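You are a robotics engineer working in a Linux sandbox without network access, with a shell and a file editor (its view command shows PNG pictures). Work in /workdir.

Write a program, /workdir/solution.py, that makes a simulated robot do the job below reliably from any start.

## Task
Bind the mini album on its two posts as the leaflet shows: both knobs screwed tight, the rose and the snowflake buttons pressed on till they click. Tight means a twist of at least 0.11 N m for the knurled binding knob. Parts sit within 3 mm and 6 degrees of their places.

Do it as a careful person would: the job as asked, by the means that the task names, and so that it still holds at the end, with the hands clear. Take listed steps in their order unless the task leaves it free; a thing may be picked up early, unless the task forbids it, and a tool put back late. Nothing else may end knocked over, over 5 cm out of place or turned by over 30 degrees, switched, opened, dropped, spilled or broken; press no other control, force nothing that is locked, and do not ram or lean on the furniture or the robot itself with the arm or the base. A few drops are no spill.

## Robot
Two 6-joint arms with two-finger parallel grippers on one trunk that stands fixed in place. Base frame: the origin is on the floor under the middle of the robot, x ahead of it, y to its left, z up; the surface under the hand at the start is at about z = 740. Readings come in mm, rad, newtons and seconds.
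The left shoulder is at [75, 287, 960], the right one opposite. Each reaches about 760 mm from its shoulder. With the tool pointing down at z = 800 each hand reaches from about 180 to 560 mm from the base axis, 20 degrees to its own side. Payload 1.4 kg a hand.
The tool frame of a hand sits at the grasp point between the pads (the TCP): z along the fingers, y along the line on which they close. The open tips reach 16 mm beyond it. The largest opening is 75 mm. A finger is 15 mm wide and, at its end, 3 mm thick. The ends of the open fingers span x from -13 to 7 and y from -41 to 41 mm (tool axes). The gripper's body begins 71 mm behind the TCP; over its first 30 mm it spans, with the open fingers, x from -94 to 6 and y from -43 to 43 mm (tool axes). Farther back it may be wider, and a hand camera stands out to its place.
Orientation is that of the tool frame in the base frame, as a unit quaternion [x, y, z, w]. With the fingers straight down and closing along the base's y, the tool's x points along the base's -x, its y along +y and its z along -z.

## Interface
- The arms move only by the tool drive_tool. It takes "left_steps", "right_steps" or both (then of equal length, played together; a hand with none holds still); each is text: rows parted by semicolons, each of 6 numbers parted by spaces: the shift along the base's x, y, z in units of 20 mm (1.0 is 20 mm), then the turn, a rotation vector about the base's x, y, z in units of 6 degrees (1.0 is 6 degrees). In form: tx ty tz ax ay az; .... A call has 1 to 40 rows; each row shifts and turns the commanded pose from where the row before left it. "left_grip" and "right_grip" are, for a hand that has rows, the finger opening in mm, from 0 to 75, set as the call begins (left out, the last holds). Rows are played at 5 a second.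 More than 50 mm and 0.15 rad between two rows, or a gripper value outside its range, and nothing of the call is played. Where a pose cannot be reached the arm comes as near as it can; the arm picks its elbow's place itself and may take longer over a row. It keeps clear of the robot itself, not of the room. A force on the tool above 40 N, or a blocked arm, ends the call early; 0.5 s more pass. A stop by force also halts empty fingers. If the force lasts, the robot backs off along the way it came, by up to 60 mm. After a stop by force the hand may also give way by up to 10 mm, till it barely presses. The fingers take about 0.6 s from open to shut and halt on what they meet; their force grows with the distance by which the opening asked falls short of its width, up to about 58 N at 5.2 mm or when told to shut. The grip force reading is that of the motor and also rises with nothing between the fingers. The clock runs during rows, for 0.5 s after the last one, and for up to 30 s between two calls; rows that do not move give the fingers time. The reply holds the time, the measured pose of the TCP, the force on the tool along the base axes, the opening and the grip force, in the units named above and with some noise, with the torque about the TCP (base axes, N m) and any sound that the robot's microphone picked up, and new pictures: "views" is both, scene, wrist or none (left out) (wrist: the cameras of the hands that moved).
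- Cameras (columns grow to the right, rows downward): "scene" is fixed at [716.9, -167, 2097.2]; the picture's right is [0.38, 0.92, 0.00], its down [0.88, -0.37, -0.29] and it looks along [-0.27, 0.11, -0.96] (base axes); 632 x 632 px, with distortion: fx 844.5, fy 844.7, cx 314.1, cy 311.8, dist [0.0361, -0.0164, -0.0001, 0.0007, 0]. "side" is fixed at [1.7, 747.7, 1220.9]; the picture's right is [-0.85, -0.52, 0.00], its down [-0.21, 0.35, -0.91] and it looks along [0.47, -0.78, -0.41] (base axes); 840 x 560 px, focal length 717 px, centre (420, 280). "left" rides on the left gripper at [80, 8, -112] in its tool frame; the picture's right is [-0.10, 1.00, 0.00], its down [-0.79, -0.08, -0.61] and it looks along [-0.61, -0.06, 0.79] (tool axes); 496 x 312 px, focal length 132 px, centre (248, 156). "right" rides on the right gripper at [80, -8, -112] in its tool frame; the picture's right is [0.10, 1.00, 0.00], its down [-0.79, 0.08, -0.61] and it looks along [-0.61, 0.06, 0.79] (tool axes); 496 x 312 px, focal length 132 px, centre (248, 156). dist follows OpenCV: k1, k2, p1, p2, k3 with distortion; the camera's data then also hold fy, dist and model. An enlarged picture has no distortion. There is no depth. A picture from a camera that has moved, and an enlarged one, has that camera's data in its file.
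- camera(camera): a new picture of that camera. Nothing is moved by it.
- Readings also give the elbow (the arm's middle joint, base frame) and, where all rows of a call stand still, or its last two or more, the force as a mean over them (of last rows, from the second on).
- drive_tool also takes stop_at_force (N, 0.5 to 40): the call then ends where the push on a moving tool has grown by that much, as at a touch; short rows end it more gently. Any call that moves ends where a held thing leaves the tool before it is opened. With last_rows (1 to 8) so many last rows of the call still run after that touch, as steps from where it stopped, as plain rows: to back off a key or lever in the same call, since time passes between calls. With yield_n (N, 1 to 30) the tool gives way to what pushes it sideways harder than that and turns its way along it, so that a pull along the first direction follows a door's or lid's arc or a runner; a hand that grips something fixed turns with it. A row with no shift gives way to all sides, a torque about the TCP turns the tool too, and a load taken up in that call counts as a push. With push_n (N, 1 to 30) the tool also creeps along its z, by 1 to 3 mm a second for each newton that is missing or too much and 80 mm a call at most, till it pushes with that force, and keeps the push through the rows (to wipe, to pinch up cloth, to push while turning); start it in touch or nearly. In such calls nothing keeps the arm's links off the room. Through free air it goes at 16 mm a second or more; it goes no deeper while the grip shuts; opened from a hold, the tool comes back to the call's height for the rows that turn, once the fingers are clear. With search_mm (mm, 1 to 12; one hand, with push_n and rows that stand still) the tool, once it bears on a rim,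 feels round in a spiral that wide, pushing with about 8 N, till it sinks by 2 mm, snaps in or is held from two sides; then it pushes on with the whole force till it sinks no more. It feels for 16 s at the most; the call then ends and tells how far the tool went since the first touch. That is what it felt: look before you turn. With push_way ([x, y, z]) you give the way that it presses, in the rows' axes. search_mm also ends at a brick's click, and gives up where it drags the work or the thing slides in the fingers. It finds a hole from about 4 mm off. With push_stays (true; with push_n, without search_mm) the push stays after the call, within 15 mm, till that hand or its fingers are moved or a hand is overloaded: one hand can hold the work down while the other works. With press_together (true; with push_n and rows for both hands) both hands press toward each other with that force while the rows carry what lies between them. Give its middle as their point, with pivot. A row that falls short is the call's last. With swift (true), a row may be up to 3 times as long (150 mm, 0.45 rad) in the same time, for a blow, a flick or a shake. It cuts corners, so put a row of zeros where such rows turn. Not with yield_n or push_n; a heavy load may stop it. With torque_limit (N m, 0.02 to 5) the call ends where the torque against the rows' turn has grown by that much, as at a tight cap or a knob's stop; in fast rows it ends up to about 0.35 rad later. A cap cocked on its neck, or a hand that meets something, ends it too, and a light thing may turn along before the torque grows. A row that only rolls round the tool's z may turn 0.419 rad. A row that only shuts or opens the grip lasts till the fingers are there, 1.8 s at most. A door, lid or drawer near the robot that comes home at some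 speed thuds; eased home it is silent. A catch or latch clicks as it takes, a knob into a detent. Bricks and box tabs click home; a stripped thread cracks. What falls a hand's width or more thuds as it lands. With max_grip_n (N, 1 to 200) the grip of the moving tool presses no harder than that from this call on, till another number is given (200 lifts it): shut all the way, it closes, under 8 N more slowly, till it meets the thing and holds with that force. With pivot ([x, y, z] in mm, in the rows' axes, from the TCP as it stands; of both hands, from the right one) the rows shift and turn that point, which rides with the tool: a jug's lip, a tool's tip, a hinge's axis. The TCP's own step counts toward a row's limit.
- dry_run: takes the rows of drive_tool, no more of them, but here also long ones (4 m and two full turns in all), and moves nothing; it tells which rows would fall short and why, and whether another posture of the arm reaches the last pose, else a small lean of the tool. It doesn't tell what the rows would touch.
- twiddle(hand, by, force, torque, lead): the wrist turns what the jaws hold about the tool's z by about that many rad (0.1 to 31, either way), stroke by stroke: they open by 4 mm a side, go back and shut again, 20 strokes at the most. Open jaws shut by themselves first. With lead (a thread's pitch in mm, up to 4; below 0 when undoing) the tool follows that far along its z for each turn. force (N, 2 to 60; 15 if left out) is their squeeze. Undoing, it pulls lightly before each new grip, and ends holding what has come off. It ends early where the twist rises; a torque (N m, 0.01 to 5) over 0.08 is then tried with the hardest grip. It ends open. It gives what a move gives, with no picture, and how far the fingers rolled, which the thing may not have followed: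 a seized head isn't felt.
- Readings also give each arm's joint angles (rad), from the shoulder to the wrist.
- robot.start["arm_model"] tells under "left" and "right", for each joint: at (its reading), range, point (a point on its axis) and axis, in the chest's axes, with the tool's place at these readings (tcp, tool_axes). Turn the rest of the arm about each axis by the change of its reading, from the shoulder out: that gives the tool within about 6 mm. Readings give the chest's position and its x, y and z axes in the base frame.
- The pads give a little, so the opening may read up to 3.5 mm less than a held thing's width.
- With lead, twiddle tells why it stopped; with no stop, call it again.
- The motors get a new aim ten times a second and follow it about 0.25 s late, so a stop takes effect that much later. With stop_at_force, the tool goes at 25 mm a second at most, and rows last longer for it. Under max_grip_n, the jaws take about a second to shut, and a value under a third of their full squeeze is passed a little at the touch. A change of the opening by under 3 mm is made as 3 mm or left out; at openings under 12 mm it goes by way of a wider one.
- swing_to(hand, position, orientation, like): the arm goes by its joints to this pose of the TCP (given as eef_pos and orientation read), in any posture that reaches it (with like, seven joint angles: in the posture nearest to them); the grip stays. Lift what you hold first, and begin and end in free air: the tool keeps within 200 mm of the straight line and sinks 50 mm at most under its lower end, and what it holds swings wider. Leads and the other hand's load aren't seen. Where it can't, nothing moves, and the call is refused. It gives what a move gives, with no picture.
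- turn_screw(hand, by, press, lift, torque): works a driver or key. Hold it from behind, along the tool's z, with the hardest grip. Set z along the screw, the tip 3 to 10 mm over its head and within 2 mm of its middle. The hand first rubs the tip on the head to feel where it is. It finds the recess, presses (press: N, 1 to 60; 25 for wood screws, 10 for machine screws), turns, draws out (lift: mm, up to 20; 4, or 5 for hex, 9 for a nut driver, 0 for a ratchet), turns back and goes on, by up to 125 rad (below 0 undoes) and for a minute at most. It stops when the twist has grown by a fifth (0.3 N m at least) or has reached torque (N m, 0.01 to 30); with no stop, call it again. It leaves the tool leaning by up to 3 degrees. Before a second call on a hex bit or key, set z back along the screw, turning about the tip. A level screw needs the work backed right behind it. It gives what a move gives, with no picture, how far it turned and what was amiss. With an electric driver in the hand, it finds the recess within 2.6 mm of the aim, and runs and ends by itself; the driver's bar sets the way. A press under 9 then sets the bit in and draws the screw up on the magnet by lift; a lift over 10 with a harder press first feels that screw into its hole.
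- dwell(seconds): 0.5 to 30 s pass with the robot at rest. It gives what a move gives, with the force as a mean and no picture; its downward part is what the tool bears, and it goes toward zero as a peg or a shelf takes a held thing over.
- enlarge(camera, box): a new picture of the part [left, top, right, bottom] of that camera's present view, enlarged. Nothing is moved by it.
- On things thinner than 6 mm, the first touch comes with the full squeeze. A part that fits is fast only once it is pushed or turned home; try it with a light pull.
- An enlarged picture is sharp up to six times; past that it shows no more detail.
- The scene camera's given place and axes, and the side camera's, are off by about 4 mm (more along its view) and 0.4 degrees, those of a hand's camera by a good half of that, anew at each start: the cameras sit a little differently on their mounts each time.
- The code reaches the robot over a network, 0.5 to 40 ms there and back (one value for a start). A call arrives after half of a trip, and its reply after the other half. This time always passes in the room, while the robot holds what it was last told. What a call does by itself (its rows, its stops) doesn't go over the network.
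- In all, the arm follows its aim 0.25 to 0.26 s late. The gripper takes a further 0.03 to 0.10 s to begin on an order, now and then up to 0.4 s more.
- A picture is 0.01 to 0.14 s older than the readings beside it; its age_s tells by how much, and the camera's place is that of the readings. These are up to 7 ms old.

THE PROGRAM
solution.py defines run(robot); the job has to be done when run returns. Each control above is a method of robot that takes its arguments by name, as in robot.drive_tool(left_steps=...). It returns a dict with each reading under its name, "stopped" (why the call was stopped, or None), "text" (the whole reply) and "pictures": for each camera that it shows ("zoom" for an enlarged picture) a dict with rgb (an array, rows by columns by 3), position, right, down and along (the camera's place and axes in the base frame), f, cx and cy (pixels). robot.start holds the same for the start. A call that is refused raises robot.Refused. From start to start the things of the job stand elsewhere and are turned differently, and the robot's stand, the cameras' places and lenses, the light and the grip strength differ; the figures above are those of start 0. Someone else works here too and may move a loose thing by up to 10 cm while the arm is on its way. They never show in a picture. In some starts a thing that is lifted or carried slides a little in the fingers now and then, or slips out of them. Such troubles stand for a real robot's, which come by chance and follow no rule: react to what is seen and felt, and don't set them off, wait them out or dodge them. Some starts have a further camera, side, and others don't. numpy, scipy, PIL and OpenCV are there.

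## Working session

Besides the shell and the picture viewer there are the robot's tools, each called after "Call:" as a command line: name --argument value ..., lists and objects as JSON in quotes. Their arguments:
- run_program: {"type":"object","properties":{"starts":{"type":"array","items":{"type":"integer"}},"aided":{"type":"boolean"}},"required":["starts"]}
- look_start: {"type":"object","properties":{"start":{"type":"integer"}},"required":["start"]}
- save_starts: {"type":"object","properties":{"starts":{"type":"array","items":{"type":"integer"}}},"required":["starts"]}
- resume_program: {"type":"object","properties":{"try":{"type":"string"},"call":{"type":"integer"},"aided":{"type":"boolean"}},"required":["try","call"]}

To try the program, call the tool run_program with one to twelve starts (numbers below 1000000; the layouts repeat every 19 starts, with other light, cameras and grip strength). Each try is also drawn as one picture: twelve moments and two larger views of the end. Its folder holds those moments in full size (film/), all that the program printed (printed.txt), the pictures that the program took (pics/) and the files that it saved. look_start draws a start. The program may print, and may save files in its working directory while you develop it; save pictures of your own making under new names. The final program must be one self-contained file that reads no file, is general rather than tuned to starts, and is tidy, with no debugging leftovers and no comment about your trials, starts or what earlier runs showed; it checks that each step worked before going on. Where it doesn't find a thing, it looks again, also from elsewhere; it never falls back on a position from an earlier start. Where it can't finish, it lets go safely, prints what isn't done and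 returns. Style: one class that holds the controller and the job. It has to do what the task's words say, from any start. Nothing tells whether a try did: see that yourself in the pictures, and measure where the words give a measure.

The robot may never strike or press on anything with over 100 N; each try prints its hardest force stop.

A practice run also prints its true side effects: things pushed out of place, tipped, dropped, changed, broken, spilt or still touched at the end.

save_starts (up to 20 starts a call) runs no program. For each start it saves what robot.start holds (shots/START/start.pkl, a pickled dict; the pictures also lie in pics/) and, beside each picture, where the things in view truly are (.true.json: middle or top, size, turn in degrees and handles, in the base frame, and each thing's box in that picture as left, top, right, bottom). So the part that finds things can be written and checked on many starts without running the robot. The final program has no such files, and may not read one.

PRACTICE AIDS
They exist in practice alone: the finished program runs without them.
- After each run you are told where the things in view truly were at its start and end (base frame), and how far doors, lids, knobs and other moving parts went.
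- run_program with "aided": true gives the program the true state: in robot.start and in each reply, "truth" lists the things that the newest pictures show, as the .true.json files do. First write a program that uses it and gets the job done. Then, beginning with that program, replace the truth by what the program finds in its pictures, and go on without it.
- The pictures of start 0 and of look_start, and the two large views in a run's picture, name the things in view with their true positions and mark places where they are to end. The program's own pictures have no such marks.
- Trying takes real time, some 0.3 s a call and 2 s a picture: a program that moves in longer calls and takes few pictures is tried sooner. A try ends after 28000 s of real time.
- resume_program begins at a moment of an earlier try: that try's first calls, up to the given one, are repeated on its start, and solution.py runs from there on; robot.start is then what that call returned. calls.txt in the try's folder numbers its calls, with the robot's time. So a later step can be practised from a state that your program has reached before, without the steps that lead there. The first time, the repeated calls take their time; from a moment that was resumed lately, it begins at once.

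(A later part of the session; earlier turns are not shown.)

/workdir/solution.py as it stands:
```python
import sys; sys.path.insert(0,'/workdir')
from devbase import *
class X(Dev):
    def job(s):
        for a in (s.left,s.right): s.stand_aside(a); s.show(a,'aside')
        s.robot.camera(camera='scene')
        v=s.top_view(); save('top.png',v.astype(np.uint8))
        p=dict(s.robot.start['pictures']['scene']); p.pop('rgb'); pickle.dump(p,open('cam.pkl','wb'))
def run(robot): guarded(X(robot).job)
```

```bash
cd /workdir && cat runs/020_start0/solution.py; cat runs/020_start0/log.txt | cut -c1-200 | head -40; cat runs/022_start0/solution.py;  cat runs/022_start0/log.txt | cut -c1-220 | head -50
```

```text
import sys; sys.path.insert(0,'/workdir')
from devbase import *
class X(Dev):
    def shot(s,a,tag,pts,m=4):
        pic=s.zoom(a,put(inv(s.camera(a)),pts),m); s.trace(tag,a,pic)
    def job(s):
        a=s.plan.arm; G=round_grip(a.side,s.plan.alpha); knob=a.part; c=s.g[:2,3]; h0=heading(s.g)
        say([round(s.elbow(a,lying(*c,795,h0+rad(d))@G),2) for d in range(-90,91,15)])
        def at(z,d): return lying(*c,z,h0+rad(d))@G
        def sweep(z,d0,d1,**kw):
            n=int(abs(d1-d0)/5)+2
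            return s.follow(a,[at(z,d0+(d1-d0)*(t*t*(3-2*t))) for t in np.arange(1,n+1)/n],**kw)
        def rep(tag,T):
            e=gap(T@inv(G),s.tool(a)@inv(G)); lag=s.solve(a,a.command,a.q)[0]-a.q-s.lead(a,a.q,a.way)
            say(tag,'t=%.1f'%s.reading['t'],'err',sixd(e),'lag',lag*1e3,'F',s.read(a,'force'),'M',s.read(a,'moment'),'w',s.read(a,'width'),s.read(a,'grasp_force'),[l for l in s.reading['text'].split('\n') if 'sound' in l or 'stop' in l])
        z=793.5
        sweep(z-4,0,-45,free=False); rep('first',at(z,-45))
        for i in range(14):
            a.way=np.zeros(6); s.send(a,[a.q+s.lead(a,a.q,a.way)]*2); s.hold_still(a,2,grip=30); a.held=a.part=None
            sweep(z+2,-45,45); rep('back',at(z+2,45))
            knob.pose=lying(*c,z,h0+rad(45))
            T=inv(s.camera(a))@knob.pose; pic=s.zoom(a,put(T,block(-16,16,-16,16,-6,14)),2); hid=shade(pic,s.finger_solids(a))
            fit=best_fit(pic,round_model('knob'),T,[(0,0,d) for d in (-3,-1.5,0,1.5)],hidden=hid,prior=np.diag([3,1e-3,1e-3]+[1e7]*3)); s.trace('knob',a,pic,fit,T,hid)
            s.hold_still(a,2,grip=0,max_grip_n=20); rep('shut',at(z+2,45))
            sweep(z-1,45,-45,free=False); rep('turned',at(z+2,-45))
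        keep_state(s)
def run(robot): guarded(resumed(X,robot,'/workdir/runs/019_start0/state.pkl').job)
[np.float64(0.76), np.float64(0.92), np.float64(1.04), np.float64(1.14), np.float64(1.2), np.float64(1.24), np.float64(1.25), np.float64(1.24), np.float64(1.2), np.float64(1.13), np.float64(1.04), np.
first t=659.0 err [-0.73  0.21  0.17  0.   -0.12  0.35] lag [-1.15 10.8  -3.52 -4.    0.35  5.16] F [-3.2 -2.4  1.4] M [ 0.05 -0.04  0.03] w 16.7 25.8 []
back t=666.1 err [-0.41  0.11 -0.08  0.13 -0.3   0.05] lag [ -0.37   7.18 -15.17  12.13   0.15   0.32] F [-3.8 -1.1 -0.6] M [-0.02 -0.03 -0.04] w 29.8 0.1 []
[105] knob right 0.49 11 [-0.04 -0.65 -0.71 -0.   -0.   -0.  ]
shut t=668.0 err [-0.72 -1.08 -0.23  0.27 -0.06  0.04] lag [  3.05   6.77 -14.92   8.71   4.63   2.61] F [-0.7 -0.1 -0.5] M [-0.02 -0.01  0.  ] w 16.7 16.5 []
turned t=672.9 err [ 0.72 -0.03 -0.09 -0.13 -0.22  0.12] lag [-0.58  3.69  4.49 -5.05 -3.18  2.38] F [-2.4 -2.1  0.6] M [ 0.08 -0.02  0.02] w 16.7 16.4 []
back t=679.9 err [ 0.92  0.26  0.38  0.29 -0.15 -0.09] lag [ 1.27  1.15 -1.62  4.53  2.69 -0.81] F [-1.6  0.7  0.1] M [ 0.   -0.06 -0.03] w 29.8 0.0 []
[106] knob right 0.51 11 [-0.06 -0.76 -0.88  0.   -0.   -0.  ]
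shut t=682.1 err [ 0.22 -0.49 -0.06  0.23  0.02  0.06] lag [ 2.24  0.68 -2.08  1.21  3.66  2.83] F [-1.  -0.6 -0.7] M [-0.02 -0.01  0.01] w 16.7 16.8 []
turned t=687.0 err [ 1.12 -0.22 -0.58 -0.01 -0.15  0.31] lag [ 1.11  2.28  4.84 -3.26  0.38  6.83] F [-2.6 -1.6  0.8] M [ 0.04 -0.04  0.09] w 16.7 16.6 []
back t=693.9 err [-0.69 -0.72 -1.42  0.12 -0.1  -0.16] lag [  0.97   5.92 -16.7   12.79   0.66  -1.55] F [-2.3  0.2 -0.1] M [-0.03  0.   -0.03] w 29.8 0.1 []
[107] knob right 0.44 10 [-0.05 -0.84 -1.28 -0.   -0.   -0.  ]
shut t=696.1 err [ 0.17 -0.63 -0.86  0.07 -0.11  0.05] lag [ 1.24  1.01 -6.33  5.67  0.75  2.6 ] F [1.3 1.1 1.7] M [-0.02 -0.04  0.02] w 16.8 16.7 []
turned t=701.0 err [ 0.41 -0.52 -1.47 -0.15 -0.34  0.17] lag [-0.45  7.41 -7.23  5.38 -4.19  3.68] F [-1.8 -1.5  0. ] M [-0.02  0.07  0.05] w 16.8 16.8 []
back t=708.0 err [-0.8  -0.56 -0.62  0.05  0.02 -0.15] lag [ 0.56  4.02 -9.56  5.95  0.35 -1.71] F [-1.4  0.3 -0.5] M [-0.01 -0.01  0.  ] w 29.8 0.0 []
[108] knob right 0.41 11 [-0.03 -0.34 -1.91 -0.   -0.   -0.  ]
shut t=710.1 err [-0.84 -1.48 -0.61  0.19  0.18  0.04] lag [ 3.64  3.28 -8.14  2.29  5.16  3.74] F [-3.  -0.2  0.1] M [-0.01 -0.03 -0.06] w 16.7 16.4 []
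turned t=715.0 err [-0.39 -0.2  -0.96 -0.01  0.1   0.31] lag [ 0.44  3.87  2.18 -5.72  2.07  5.68] F [0.2 0.2 1.4] M [ 0.01 -0.03  0.08] w 16.7 16.6 []
back t=722.0 err [-0.43 -0.5  -1.42  0.07  0.02  0.04] lag [ 0.87  0.95 -7.39  5.9   1.3   1.26] F [-1.   0.1 -0.4] M [ 0.    0.01 -0.07] w 29.8 0.0 []
[109] knob right 0.45 9 [-0.04 -0.28 -1.92  0.   -0.   -0.  ]
shut t=724.1 err [-0.43 -0.58 -1.51  0.04  0.    0.04] lag [ 0.79  1.06 -7.89  6.35  0.29  1.25] F [-0.8  0.1 -0.7] M [-0.02 -0.02  0.05] w 16.8 16.3 []
turned t=729.0 err [ 0.53 -0.77 -1.85 -0.18 -0.07 -0.12] lag [ 0.56  0.05  4.49 -5.   -3.65 -0.71] F [-3.5 -2.2  0.1] M [ 0.05 -0.07  0.05] w 16.8 16.3 []
back t=736.0 err [-0.17 -0.08 -2.02 -0.12  0.02 -0.16] lag [-0.63 -2.02 -3.49  5.13 -2.08 -2.51] F [-0.4 -0.3 -0.6] M [-0.08  0.   -0.04] w 29.8 0.0 []
[110] knob right 0.44 9 [-0.03 -0.17 -2.33  0.    0.   -0.  ]
shut t=738.1 err [-0.03 -0.3  -1.95  0.07  0.09  0.06] lag [ 1.32 -2.81 -1.88  3.08  2.71  2.32] F [-3.2 -0.3  0.5] M [ 0.   -0.04 -0.01] w 16.9 16.3 []
turned t=743.0 err [ 0.56 -1.01 -2.44 -0.13  0.17  0.06] lag [ 2.1  -3.66  9.52 -8.7   0.07  3.38] F [-3.2 -2.3  0.5] M [ 0.11 -0.09  0.06] w 16.9 16.4 []
back t=749.8 err [ 0.46 -1.37 -1.52 -0.07 -0.09 -0.19] lag [ 1.75  1.02 -6.79  6.87 -1.63 -0.67] F [-1.4 -0.8  0.2] M [ 0.01 -0.01  0.  ] w 29.9 0.0 []
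[111] knob right 0.47 10 [-0.06 -0.15 -2.88  0.   -0.   -0.  ]
shut t=751.9 err [-0.34 -1.44 -1.31  0.18  0.27  0.15] lag [ 3.91 -1.79 -0.94 -2.14  6.76  5.96] F [-1.3 -0.5  1.1] M [-0.02 -0.04 -0.03] w 16.8 16.5 []
turned t=756.8 err [-0.51 -0.59 -1.92 -0.18 -0.02  0.37] lag [-0.3   5.35 -4.31  0.17 -1.31  6.97] F [-1.8 -1.7  0.9] M [0.11 0.01 0.05] w 16.8 16.9 []
back t=763.8 err [-0.25 -0.91 -1.74 -0.07 -0.09 -0.12] lag [  0.6    2.3  -10.34   9.09  -1.68  -0.79] F [-1.2 -0.2 -0.3] M [-0.02 -0.03 -0.02] w 29.8 0.2 []
[112] knob right 0.48 9 [-0.06 -0.08 -2.77  0.   -0.   -0.  ]
shut t=766.0 err [-0.85 -1.05 -1.78  0.07  0.19  0.12] lag [ 2.1  -0.37 -6.19  2.28  3.79  3.96] F [-1.8 -1.3  1.2] M [-0.02 -0.05  0.02] w 16.8 16.7 []
turned t=770.8 err [-0.28 -0.79 -1.92 -0.23  0.17  0.03] lag [ 0.36 -1.07  6.82 -9.87 -1.97  1.54] F [-2.4 -2.   1.2] M [ 0.08 -0.06  0.08] w 16.8 16.6 []
back t=777.8 err [-1.27 -0.81 -2.95  0.04  0.03 -0.15] lag [  0.62   4.07 -18.56  14.29   0.34  -1.71] F [-3.5 -1.4  0.2] M [ 0.   -0.08  0.  ] w 29.8 0.1 []
[113] knob right 0.51 9 [-0.05 -0.04 -3.25 -0.   -0.    0.  ]
shut t=780.0 err [-0.9  -0.97 -2.35 -0.19  0.12  0.12] lag [ 0.17 -1.82 -5.82  2.55 -2.71  3.4 ] F [ 0.7 -0.3 -0.3] M [-0.01  0.02 -0.04] w 16.9 16.3 []
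turned t=784.8 err [-0.2  -0.61 -3.19 -0.16 -0.15 -0.06] lag [-0.49  3.68 -7.12  4.6  -3.96 -0.66] F [-2.2 -2.8  0.1] M [ 0.12 -0.06  0.02] w 16.9 17.3 []
back t=791.8 err [-1.99 -0.93 -2.1  -0.04  0.34  0.15] lag [ 0.7   0.65 -8.31  1.56  1.97  2.6 ] F [-2.7  0.2 -1.4] M [-0.01 -0.06 -0.04] w 29.9 0.2 []
[114] knob right 0.41 9 [-0.03 -0.02 -3.51 -0.    0.   -0.  ]
import sys; sys.path.insert(0,'/workdir')
from devbase import *
class X(Dev):
    def job(s):
        a=s.plan.arm; G=round_grip(a.side,s.plan.alpha); axis=lying(*s.g[:2,3],792.5,heading(s.g))
        def rep(tag,r):
            e=gap(axis,s.tool(a)@inv(G)); lag=s.solve(a,a.command,a.q)[0]-a.q-s.lead(a,a.q,a.way)
            say(tag,'t=%.1f'%s.reading['t'],'%.0f'%np.degrees(r[1]),'err',sixd(e),'lag',lag*1e3,'F',s.read(a,'force'),'M',s.read(a,'moment'),'w',s.read(a,'width'),s.read(a,'grasp_force'),[l for l in s.reading['text'].split('\n') if not l.startswith(('left','right','chest','t:'))])
        def look():
            pose=raised(axis,-4)@turn(z=rad(60))
            T=inv(s.camera(a))@pose; pic=s.zoom(a,put(T,block(-16,16,-16,16,-6,14)),2); hid=shade(pic,s.finger_solids(a))
            fit=best_fit(pic,round_model('knob'),T,[(0,0,d) for d in (-3,-1.5,0,1.5)],hidden=hid,prior=np.diag([3,1e-3,1e-3]+[1e7]*3)); s.trace('knob',a,pic,fit,T,hid)
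        limits=[(32,.08),(32,.08),(200,.12),(200,.2),(200,.3),(200,.45),(200,.7),(200,2)]; k=0
        for i in range(20):
            rep('back',s.sweep(a,axis,G,rad(60),.25,grip=32,swift=True))
            if k: look()
            r=s.sweep(a,axis,G,rad(-60),.125 if k<2 else .06,3,grip=0,max_grip_n=limits[k][0],torque_limit=limits[k][1]); rep('turn %s'%(limits[k],),r)
            if r[0] or k>1 or i>10: k+=1
            if k==len(limits): break
        s.sweep(a,axis,G,rad(0),.25,grip=32,swift=True); s.glide(a,raised(s.tool(a),40))
        keep_state(s)
def run(robot): guarded(resumed(X,robot,'/workdir/runs/020_start0/state.pkl').job)
back t=857.5 105 err [-0.87 -0.71 -1.59 -0.14  0.11 60.26] lag [-0.17  0.73 -7.23  3.33 -1.34  4.13] F [-1.3 -0.3  0.4] M [ 0.01 -0.03  0.  ] w 31.8 0.0 []
turn (32, 0.08) t=865.6 -120 err [  0.44  -1.26  -2.2   -0.03  -0.04 -59.81] lag [ 2.38  0.01 -8.67 10.59  0.13  6.09] F [-4.4 -2.3  0. ] M [ 0.   -0.07  0.04] w 16.8 28.7 []
back t=869.0 120 err [-0.99 -0.5  -1.63 -0.05  0.03 59.83] lag [ -0.21   4.31 -14.08   9.63  -1.16  -2.59] F [-2.  -0.6  0.2] M [-0.04  0.03  0.  ] w 31.8 0.0 []
turn (32, 0.08) t=877.7 -120 err [  0.65  -1.25  -1.86  -0.12   0.21 -60.03] lag [ 3.49 -6.48  5.11 -1.34  2.34  2.8 ] F [-3.7 -2.9 -0.6] M [ 0.05 -0.06  0.03] w 16.8 28.3 []
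back t=881.2 120 err [-2.7  -1.29 -1.4   0.05  0.28 60.14] lag [  0.37   7.2  -18.48   5.3    0.61   2.52] F [-3.  -1.4  0.5] M [-0.03 -0.04 -0.04] w 31.8 0.1 []
turn (32, 0.08) t=890.0 -120 err [ -0.24  -0.88  -1.91   0.15   0.05 -59.85] lag [  2.16   5.07 -16.01  14.56   2.84   4.61] F [-3.2 -0.7  0.5] M [-0.02 -0.03  0.01] w 17.2 27.0 []
back t=893.5 120 err [-1.64  0.03 -1.59  0.    0.1  60.09] lag [ -1.14   3.29 -12.44   6.94  -0.11   0.21] F [-1.4 -0.7  0. ] M [-0.01  0.02 -0.03] w 32.2 0.1 []
turn (32, 0.08) t=900.8 -120 err [  0.4   -1.08  -1.97   0.1    0.12 -60.26] lag [ 3.13 -1.74 -4.59  6.    2.22 -1.96] F [-2.8 -2.5  0.8] M [ 0.07 -0.03  0.04] w 16.8 28.2 []
back t=904.2 120 err [-2.61 -1.05 -1.59 -0.01  0.48 60.17] lag [-0.4   1.51 -8.44 -1.5  -0.6   2.36] F [-0.5 -1.   0.3] M [-0.02 -0.01 -0.03] w 31.8 0.2 []
turn (32, 0.08) t=912.5 -120 err [ -0.38  -0.92  -2.33   0.14   0.02 -59.85] lag [  1.95   5.47 -18.53  16.79   2.36   4.49] F [-2.8 -1.7  0.4] M [-0.04 -0.04  0.06] w 16.9 28.6 []
back t=915.7 120 err [-3.11 -0.58 -1.94 -0.05  0.42 60.12] lag [ -1.62   4.26 -15.15   3.77  -1.36   0.43] F [-3.7 -0.9 -0.4] M [ 0.03 -0.04 -0.04] w 31.9 0.1 []
turn (32, 0.08) t=924.3 -120 err [  0.28  -0.98  -1.97   0.02  -0.15 -60.03] lag [  1.25   1.32 -10.43  11.46  -1.77   1.12] F [-2.7 -2.8 -0.4] M [ 0.12 -0.01  0.04] w 17.2 27.6 []
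back t=927.8 120 err [-3.19  0.11 -1.42  0.2   0.39 60.2 ] lag [ -1.39   3.53 -11.8    1.16   2.2    1.26] F [ 1.2  0.2 -0.6] M [-0.03  0.02  0.  ] w 32.2 0.0 []
turn (32, 0.08) t=936.0 -120 err [  0.58  -1.41  -2.39   0.1   -0.22 -59.99] lag [  2.2    3.55 -15.95  17.03  -1.79   2.82] F [-1.6 -1.3 -0.1] M [0.03 0.01 0.05] w 16.8 28.3 []
back t=939.5 120 err [-1.35 -1.85 -2.3   0.01  0.32 59.98] lag [ 1.79  0.3  -8.99  2.85 -0.16  1.64] F [ 0.1  0.8 -0.3] M [-0.01  0.03 -0.02] w 31.8 0.1 []
turn (32, 0.08) t=942.0 -13 err [-0.56 -1.71 -2.89 -0.32  0.06 46.99] lag [ -4.41 -20.36  26.34 -22.85  -4.71  -6.76] F [-0.6 -0.6 -0.4] M [-0.04  0.01 -0.04] w 17.0 28.0 ['stopped in row 5 (right hand): the torque grew 
back t=943.8 14 err [-1.38  2.85  0.99  0.36  0.42 60.66] lag [ -2.19  -9.27  23.32 -22.25   5.01   5.65] F [-5.6 -2.4 -0.4] M [ 0.   -0.04 -0.03] w 32.0 0.0 []
[119] knob right 0.39 8 [-0.04  0.04 -1.09 -0.   -0.   -0.  ]
turn (32, 0.08) t=945.9 -2 err [-0.45  2.7   1.1   0.36 -0.48 58.47] lag [ -4.41 -19.26  25.61 -21.69  -6.02  -7.93] F [-3.  -1.  -1.1] M [-0.04 -0.03 -0.05] w 16.6 27.0 ['stopped in row 4 (right hand): the torque grew b
back t=947.6 2 err [-0.16  2.14  1.97  0.14  0.57 60.3 ] lag [ -1.79 -15.31  37.86 -31.47   0.98   1.26] F [-3.  -1.5  0.9] M [ 0.01 -0.03  0.02] w 31.4 0.0 []
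[120] knob right 0.36 9 [-0.03  0.4  -0.74 -0.   -0.   -0.  ]
turn (200, 0.12) t=949.3 -2 err [-0.81  1.53  2.37  0.1   0.19 58.42] lag [ -4.41 -19.25  25.61 -20.52  -6.02  -8.2 ] F [-2.5  0.1 -1.3] M [-0.08 -0.02 -0.07] w 16.3 58.1 ['stopped in row 4 (right hand): the torque grew 
back t=950.9 2 err [-0.96  0.76  0.64 -0.2   0.46 60.64] lag [ -1.98  -7.74  18.62 -20.49  -3.02   7.17] F [-1.4 -0.3 -0.5] M [-0.02  0.02 -0.03] w 32.3 0.1 []
[121] knob right 0.43 9 [-0.02  0.8  -1.02 -0.   -0.   -0.  ]
turn (200, 0.2) t=956.8 -32 err [ 0.66  0.01  0.05  0.23  0.06 28.98] lag [ -4.41 -19.29  25.64 -20.44  -6.02  -9.7 ] F [ 1.1 -1.4  0.7] M [-0.1   0.02  0.  ] w 16.3 57.9 ['stopped in row 14 (right hand): the torque grew
back t=959.0 31 err [ 1.09 -0.32  2.92  0.26 -0.06 59.93] lag [  3.09  -1.    12.87 -11.14   3.69   0.9 ] F [-0.8  0.8 -0.3] M [ 0.    0.03 -0.05] w 32.3 0.0 []
[122] knob right 0.57 11 [-0.04  0.18 -0.82 -0.   -0.   -0.  ]
turn (200, 0.3) t=964.3 -26 err [ 1.02 -0.16  2.05  0.12 -0.04 33.69] lag [ -4.41 -19.17  24.9  -19.22  -6.98  -9.89] F [-1.9  0.3 -1.7] M [-0.03 -0.01 -0.03] w 16.3 58.2 ['stopped in row 13 (right hand): the torque grew
back t=966.3 27 err [-0.09 -0.23  1.    0.26  0.22 60.28] lag [  1.88  -4.46  12.89 -13.63   3.88   5.3 ] F [-3.3 -1.2 -0.6] M [ 0.01 -0.03 -0.03] w 32.3 0.1 []
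[123] knob right 0.40 9 [-0.03 -0.55 -1.01 -0.   -0.   -0.  ]
turn (200, 0.45) t=973.9 -53 err [ 3.18  0.96  0.34 -0.24 -0.59  6.92] lag [ -4.41 -18.64  24.17 -17.96  -7.99 -10.99] F [0.2 0.1 0. ] M [-0.03  0.02  0.  ] w 16.4 57.7 ['stopped in row 20 (right hand): the torque grew b
back t=976.5 53 err [ 0.15 -0.28  0.87 -0.12  0.13 59.83] lag [-0.2  -1.03  5.6  -5.23 -2.15 -2.46] F [-3.2  0.  -0.2] M [-0.03 -0.02 -0.03] w 32.4 0.1 []
[124] knob right 0.44 8 [-0.08 -0.1  -0.56 -0.   -0.   -0.  ]
turn (200, 0.7) t=985.5 -105 err [ 14.34  -0.19   5.08   1.06  -2.52 -45.52] lag [ -4.37 -18.45  23.79 -17.39  -7.42 -10.48] F [ 0.7 -0.9  0.6] M [ 0.03 -0.01  0.04] w 0.0 39.6 ['stopped in row 33 (right hand): the held 
back t=988.7 105 err [ 0.88 -1.08  1.43  0.18  0.3  59.88] lag [  2.89  -7.06  20.31 -17.73   1.98   1.  ] F [-3.  -1.  -0.8] M [-0.05  0.01 -0.02] w 32.0 0.1 []
[125] knob right 0.44 9 [-0.05  0.46 -0.58 -0.   -0.   -0.  ]
turn (200, 2) t=996.2 -107 err [ 13.96  -0.08   6.06   1.37  -2.89 -46.98] lag [ -4.99 -17.63  23.05 -16.17  -7.93 -10.69] F [ 0.3 -1.5  0.1] M [-0.01 -0.02  0.03] w 0.0 44.1 ['stopped in row 33 (right hand): the held th
```

```bash
cd /workdir && python - <<'E'
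import re,glob,numpy as np
np.set_printoptions(precision=2,suppress=True,linewidth=200)
R={}
for f in sorted(glob.glob('runs/016_start*/log.txt')):
    prev=None
    for l in open(f):
        m=re.match(r'\[\d+\] (\w+) (\w+) ([\d.]+) (\d+) \[(.*)\]',l)
        if m:
            k=m[1]; first=k!=prev; prev=k
            if k in('jig','fingers'): first=False
            R.setdefault((k,first),[]).append([float(m[3]),float(m[4])]+list(map(float,m[5].split())))
for k,v in sorted(R.items()):
    v=np.array(v); print(k,len(v),'share',np.percentile(v[:,0],[0,10,50]),'score',np.percentile(v[:,1],[0,50]),'max|d|',np.abs(v[:,2:]).max(0))
E
cat runs/016_start0/solution.py; cat tmp/stat.py
```

```text
('cover', False) 5 share [0.98 0.98 0.98] score [85. 98.] max|d| [1.78 0.53 0.57 0.34 0.24 0.11]
('cover', True) 5 share [0.93 0.94 0.97] score [86. 96.] max|d| [4.84 1.4  1.53 0.37 0.37 0.43]
('fingers', False) 12 share [0.91 0.92 0.95] score [52.  68.5] max|d| [5.51 2.77 4.55 0.02 0.   0.02]
('green', False) 5 share [0.9  0.91 0.92] score [ 84. 106.] max|d| [0.98 0.89 0.26 0.09 0.09 0.07]
('green', True) 5 share [0.87 0.88 0.92] score [ 87. 109.] max|d| [4.81 1.44 0.76 0.27 0.34 0.71]
('held', False) 60 share [0.69 0.86 0.96] score [42.  75.5] max|d| [0.15 0.29 0.37 0.67 1.84 0.41]
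('held', True) 143 share [0.68 0.82 0.97] score [48. 72.] max|d| [0.69 1.69 1.75 0.41 3.86 1.17]
('jig', False) 264 share [0.68 0.87 0.91] score [49.  65.5] max|d| [ 8.29 27.41  9.69  3.41  5.76  7.12]
('purple', False) 10 share [0.89 0.89 0.93] score [ 99. 112.] max|d| [15.65  2.66  1.43  0.28  0.56  0.38]
('purple', True) 6 share [0.89 0.9  0.91] score [103.  119.5] max|d| [2.   5.35 4.36 0.69 0.14 0.62]
('red', False) 5 share [0.92 0.93 0.94] score [ 96. 115.] max|d| [1.65 3.37 0.89 0.1  0.36 0.35]
('red', True) 5 share [0.9  0.9  0.92] score [102. 116.] max|d| [2.44 4.18 0.64 0.2  0.21 0.56]
('seated', True) 59 share [0.66 0.79 0.9 ] score [45. 85.] max|d| [1.21 0.85 1.06 0.45 0.89 0.8 ]
('spacer', False) 27 share [0.89 0.95 0.98] score [74. 91.] max|d| [1.95 3.41 1.32 0.63 0.49 0.31]
('spacer', True) 27 share [0.89 0.95 0.99] score [72. 93.] max|d| [2.48 4.95 1.44 0.55 0.09 0.63]
('teal', False) 8 share [0.89 0.92 0.94] score [102. 124.] max|d| [7.52 2.89 1.55 0.17 0.09 0.46]
('teal', True) 6 share [0.89 0.91 0.92] score [113.  130.5] max|d| [1.31 4.16 1.38 0.29 0.24 0.67]
('white', False) 12 share [0.11 0.14 0.53] score [ 8.  58.5] max|d| [14.03 14.02  1.09  0.26  0.4   3.51]
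('white', True) 7 share [0.23 0.63 0.9 ] score [ 14. 128.] max|d| [13.66  8.71  1.17  0.21  0.42  0.81]
import sys; sys.path.insert(0,'/workdir')
from devbase import *
class X(Dev):
    def trace(s,tag,a,pic=None,*r,**kw):
        if tag=='seated':
            part=pic; sp=part.kind=='spacer'
            seat=s.jig@frame((20.5 if sp else 3.5,0,s.stack-(4 if sp else 2.3)))
            s.hold_still(a,2,grip=70); s.look_at_jig(a)
            T0=inv(s.camera(a))@seat; pic=s.zoom(a,put(T0,block(-35,35,-60,60,0,42)),3); hid=shade(pic,s.finger_solids(a))
            f=fit_edges(pic,sheet_model(part.kind),T0,np.diag([1,1,1,1e4,1e3,1e3]),(4,3,2),hid); return super().trace('seated',a,pic,f,T0,hid,kind=part.kind)
        super().trace(tag,a,pic,*r,**kw)
    def find_again(s,part): say('lost',part.kind)
    def job(s):
        s.jig=lying(*JIG[START%19],752); L,R=s.left,s.right
        for a in (L,R): s.park(a)
        for a in (R,L):
            s.calibrate_on_jig(a); s.rest(a)
        spacers=[new_part('spacer',s.sheet(t)) for t in s.truth('spacer')][::-1]
        order=[]
        for k,sp in zip(('purple','teal','white','red','green'),spacers): order+=[new_part(k,s.sheet(s.truth(k)[0]),744 if k in('white','green') else 740),sp]
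        order.append(new_part('cover',s.sheet(s.truth('cover')[0])))
        s.small=[t for t in s.robot.start['truth'] if any(w in t['name'] for w in ('knob','rose','button'))]
        for part in order:
            say('=====',part.kind,'t=%.0f'%s.reading['t'])
            s.bind_sheet(part)
        keep_state(s)
def run(robot): guarded(X(robot).job)
import sys,re,glob
num=lambda t: [float(x) for x in re.findall(r'-?\d+\.?\d*',t)]
for d in sorted(glob.glob(f'/workdir/runs/{sys.argv[1]}_start'+(sys.argv[2] if len(sys.argv)>2 else '*'))):
    print(d.split('/')[-1]); out=''; n=0
    for l in open(d+'/log.txt'):
        if l.startswith('====='): print(out) if out else None; out=l.split()[1].ljust(7); n=0
        elif ' plan ' in l: out+=' '+'/'.join('%d'%x for x in num(l.split('[')[1].split(']')[0]))+('R' if 'relay=1' in l else '')
        elif ' down ' in l: out+=' dz%.0f'%num(l.split('[')[1])[2]
        elif ' shut ' in l: w=float(l.split('w=')[1]); out+=' dw%.1f'%w if abs(w+1.1)>.6 else ''
        elif ' dip ' in l: out+=f' {float(l.split("z=")[1]):.1f}'; n=0
        elif ' deeper ' in l: out+='>%.0f'%float(l.split('z=')[1])
        elif ' tamp ' in l: out+=' T%.0f'%num(l.split('[')[1])[2]
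        elif ' tamped ' in l: out+='=%.1f'%float(l.split('z=')[1])
        elif 'seated' in l: out+='  seat '+l.split()[3]
        elif l.startswith(('lost','FAILED','Trace','album.')): out+=' '+l.strip()
    print(out)
```

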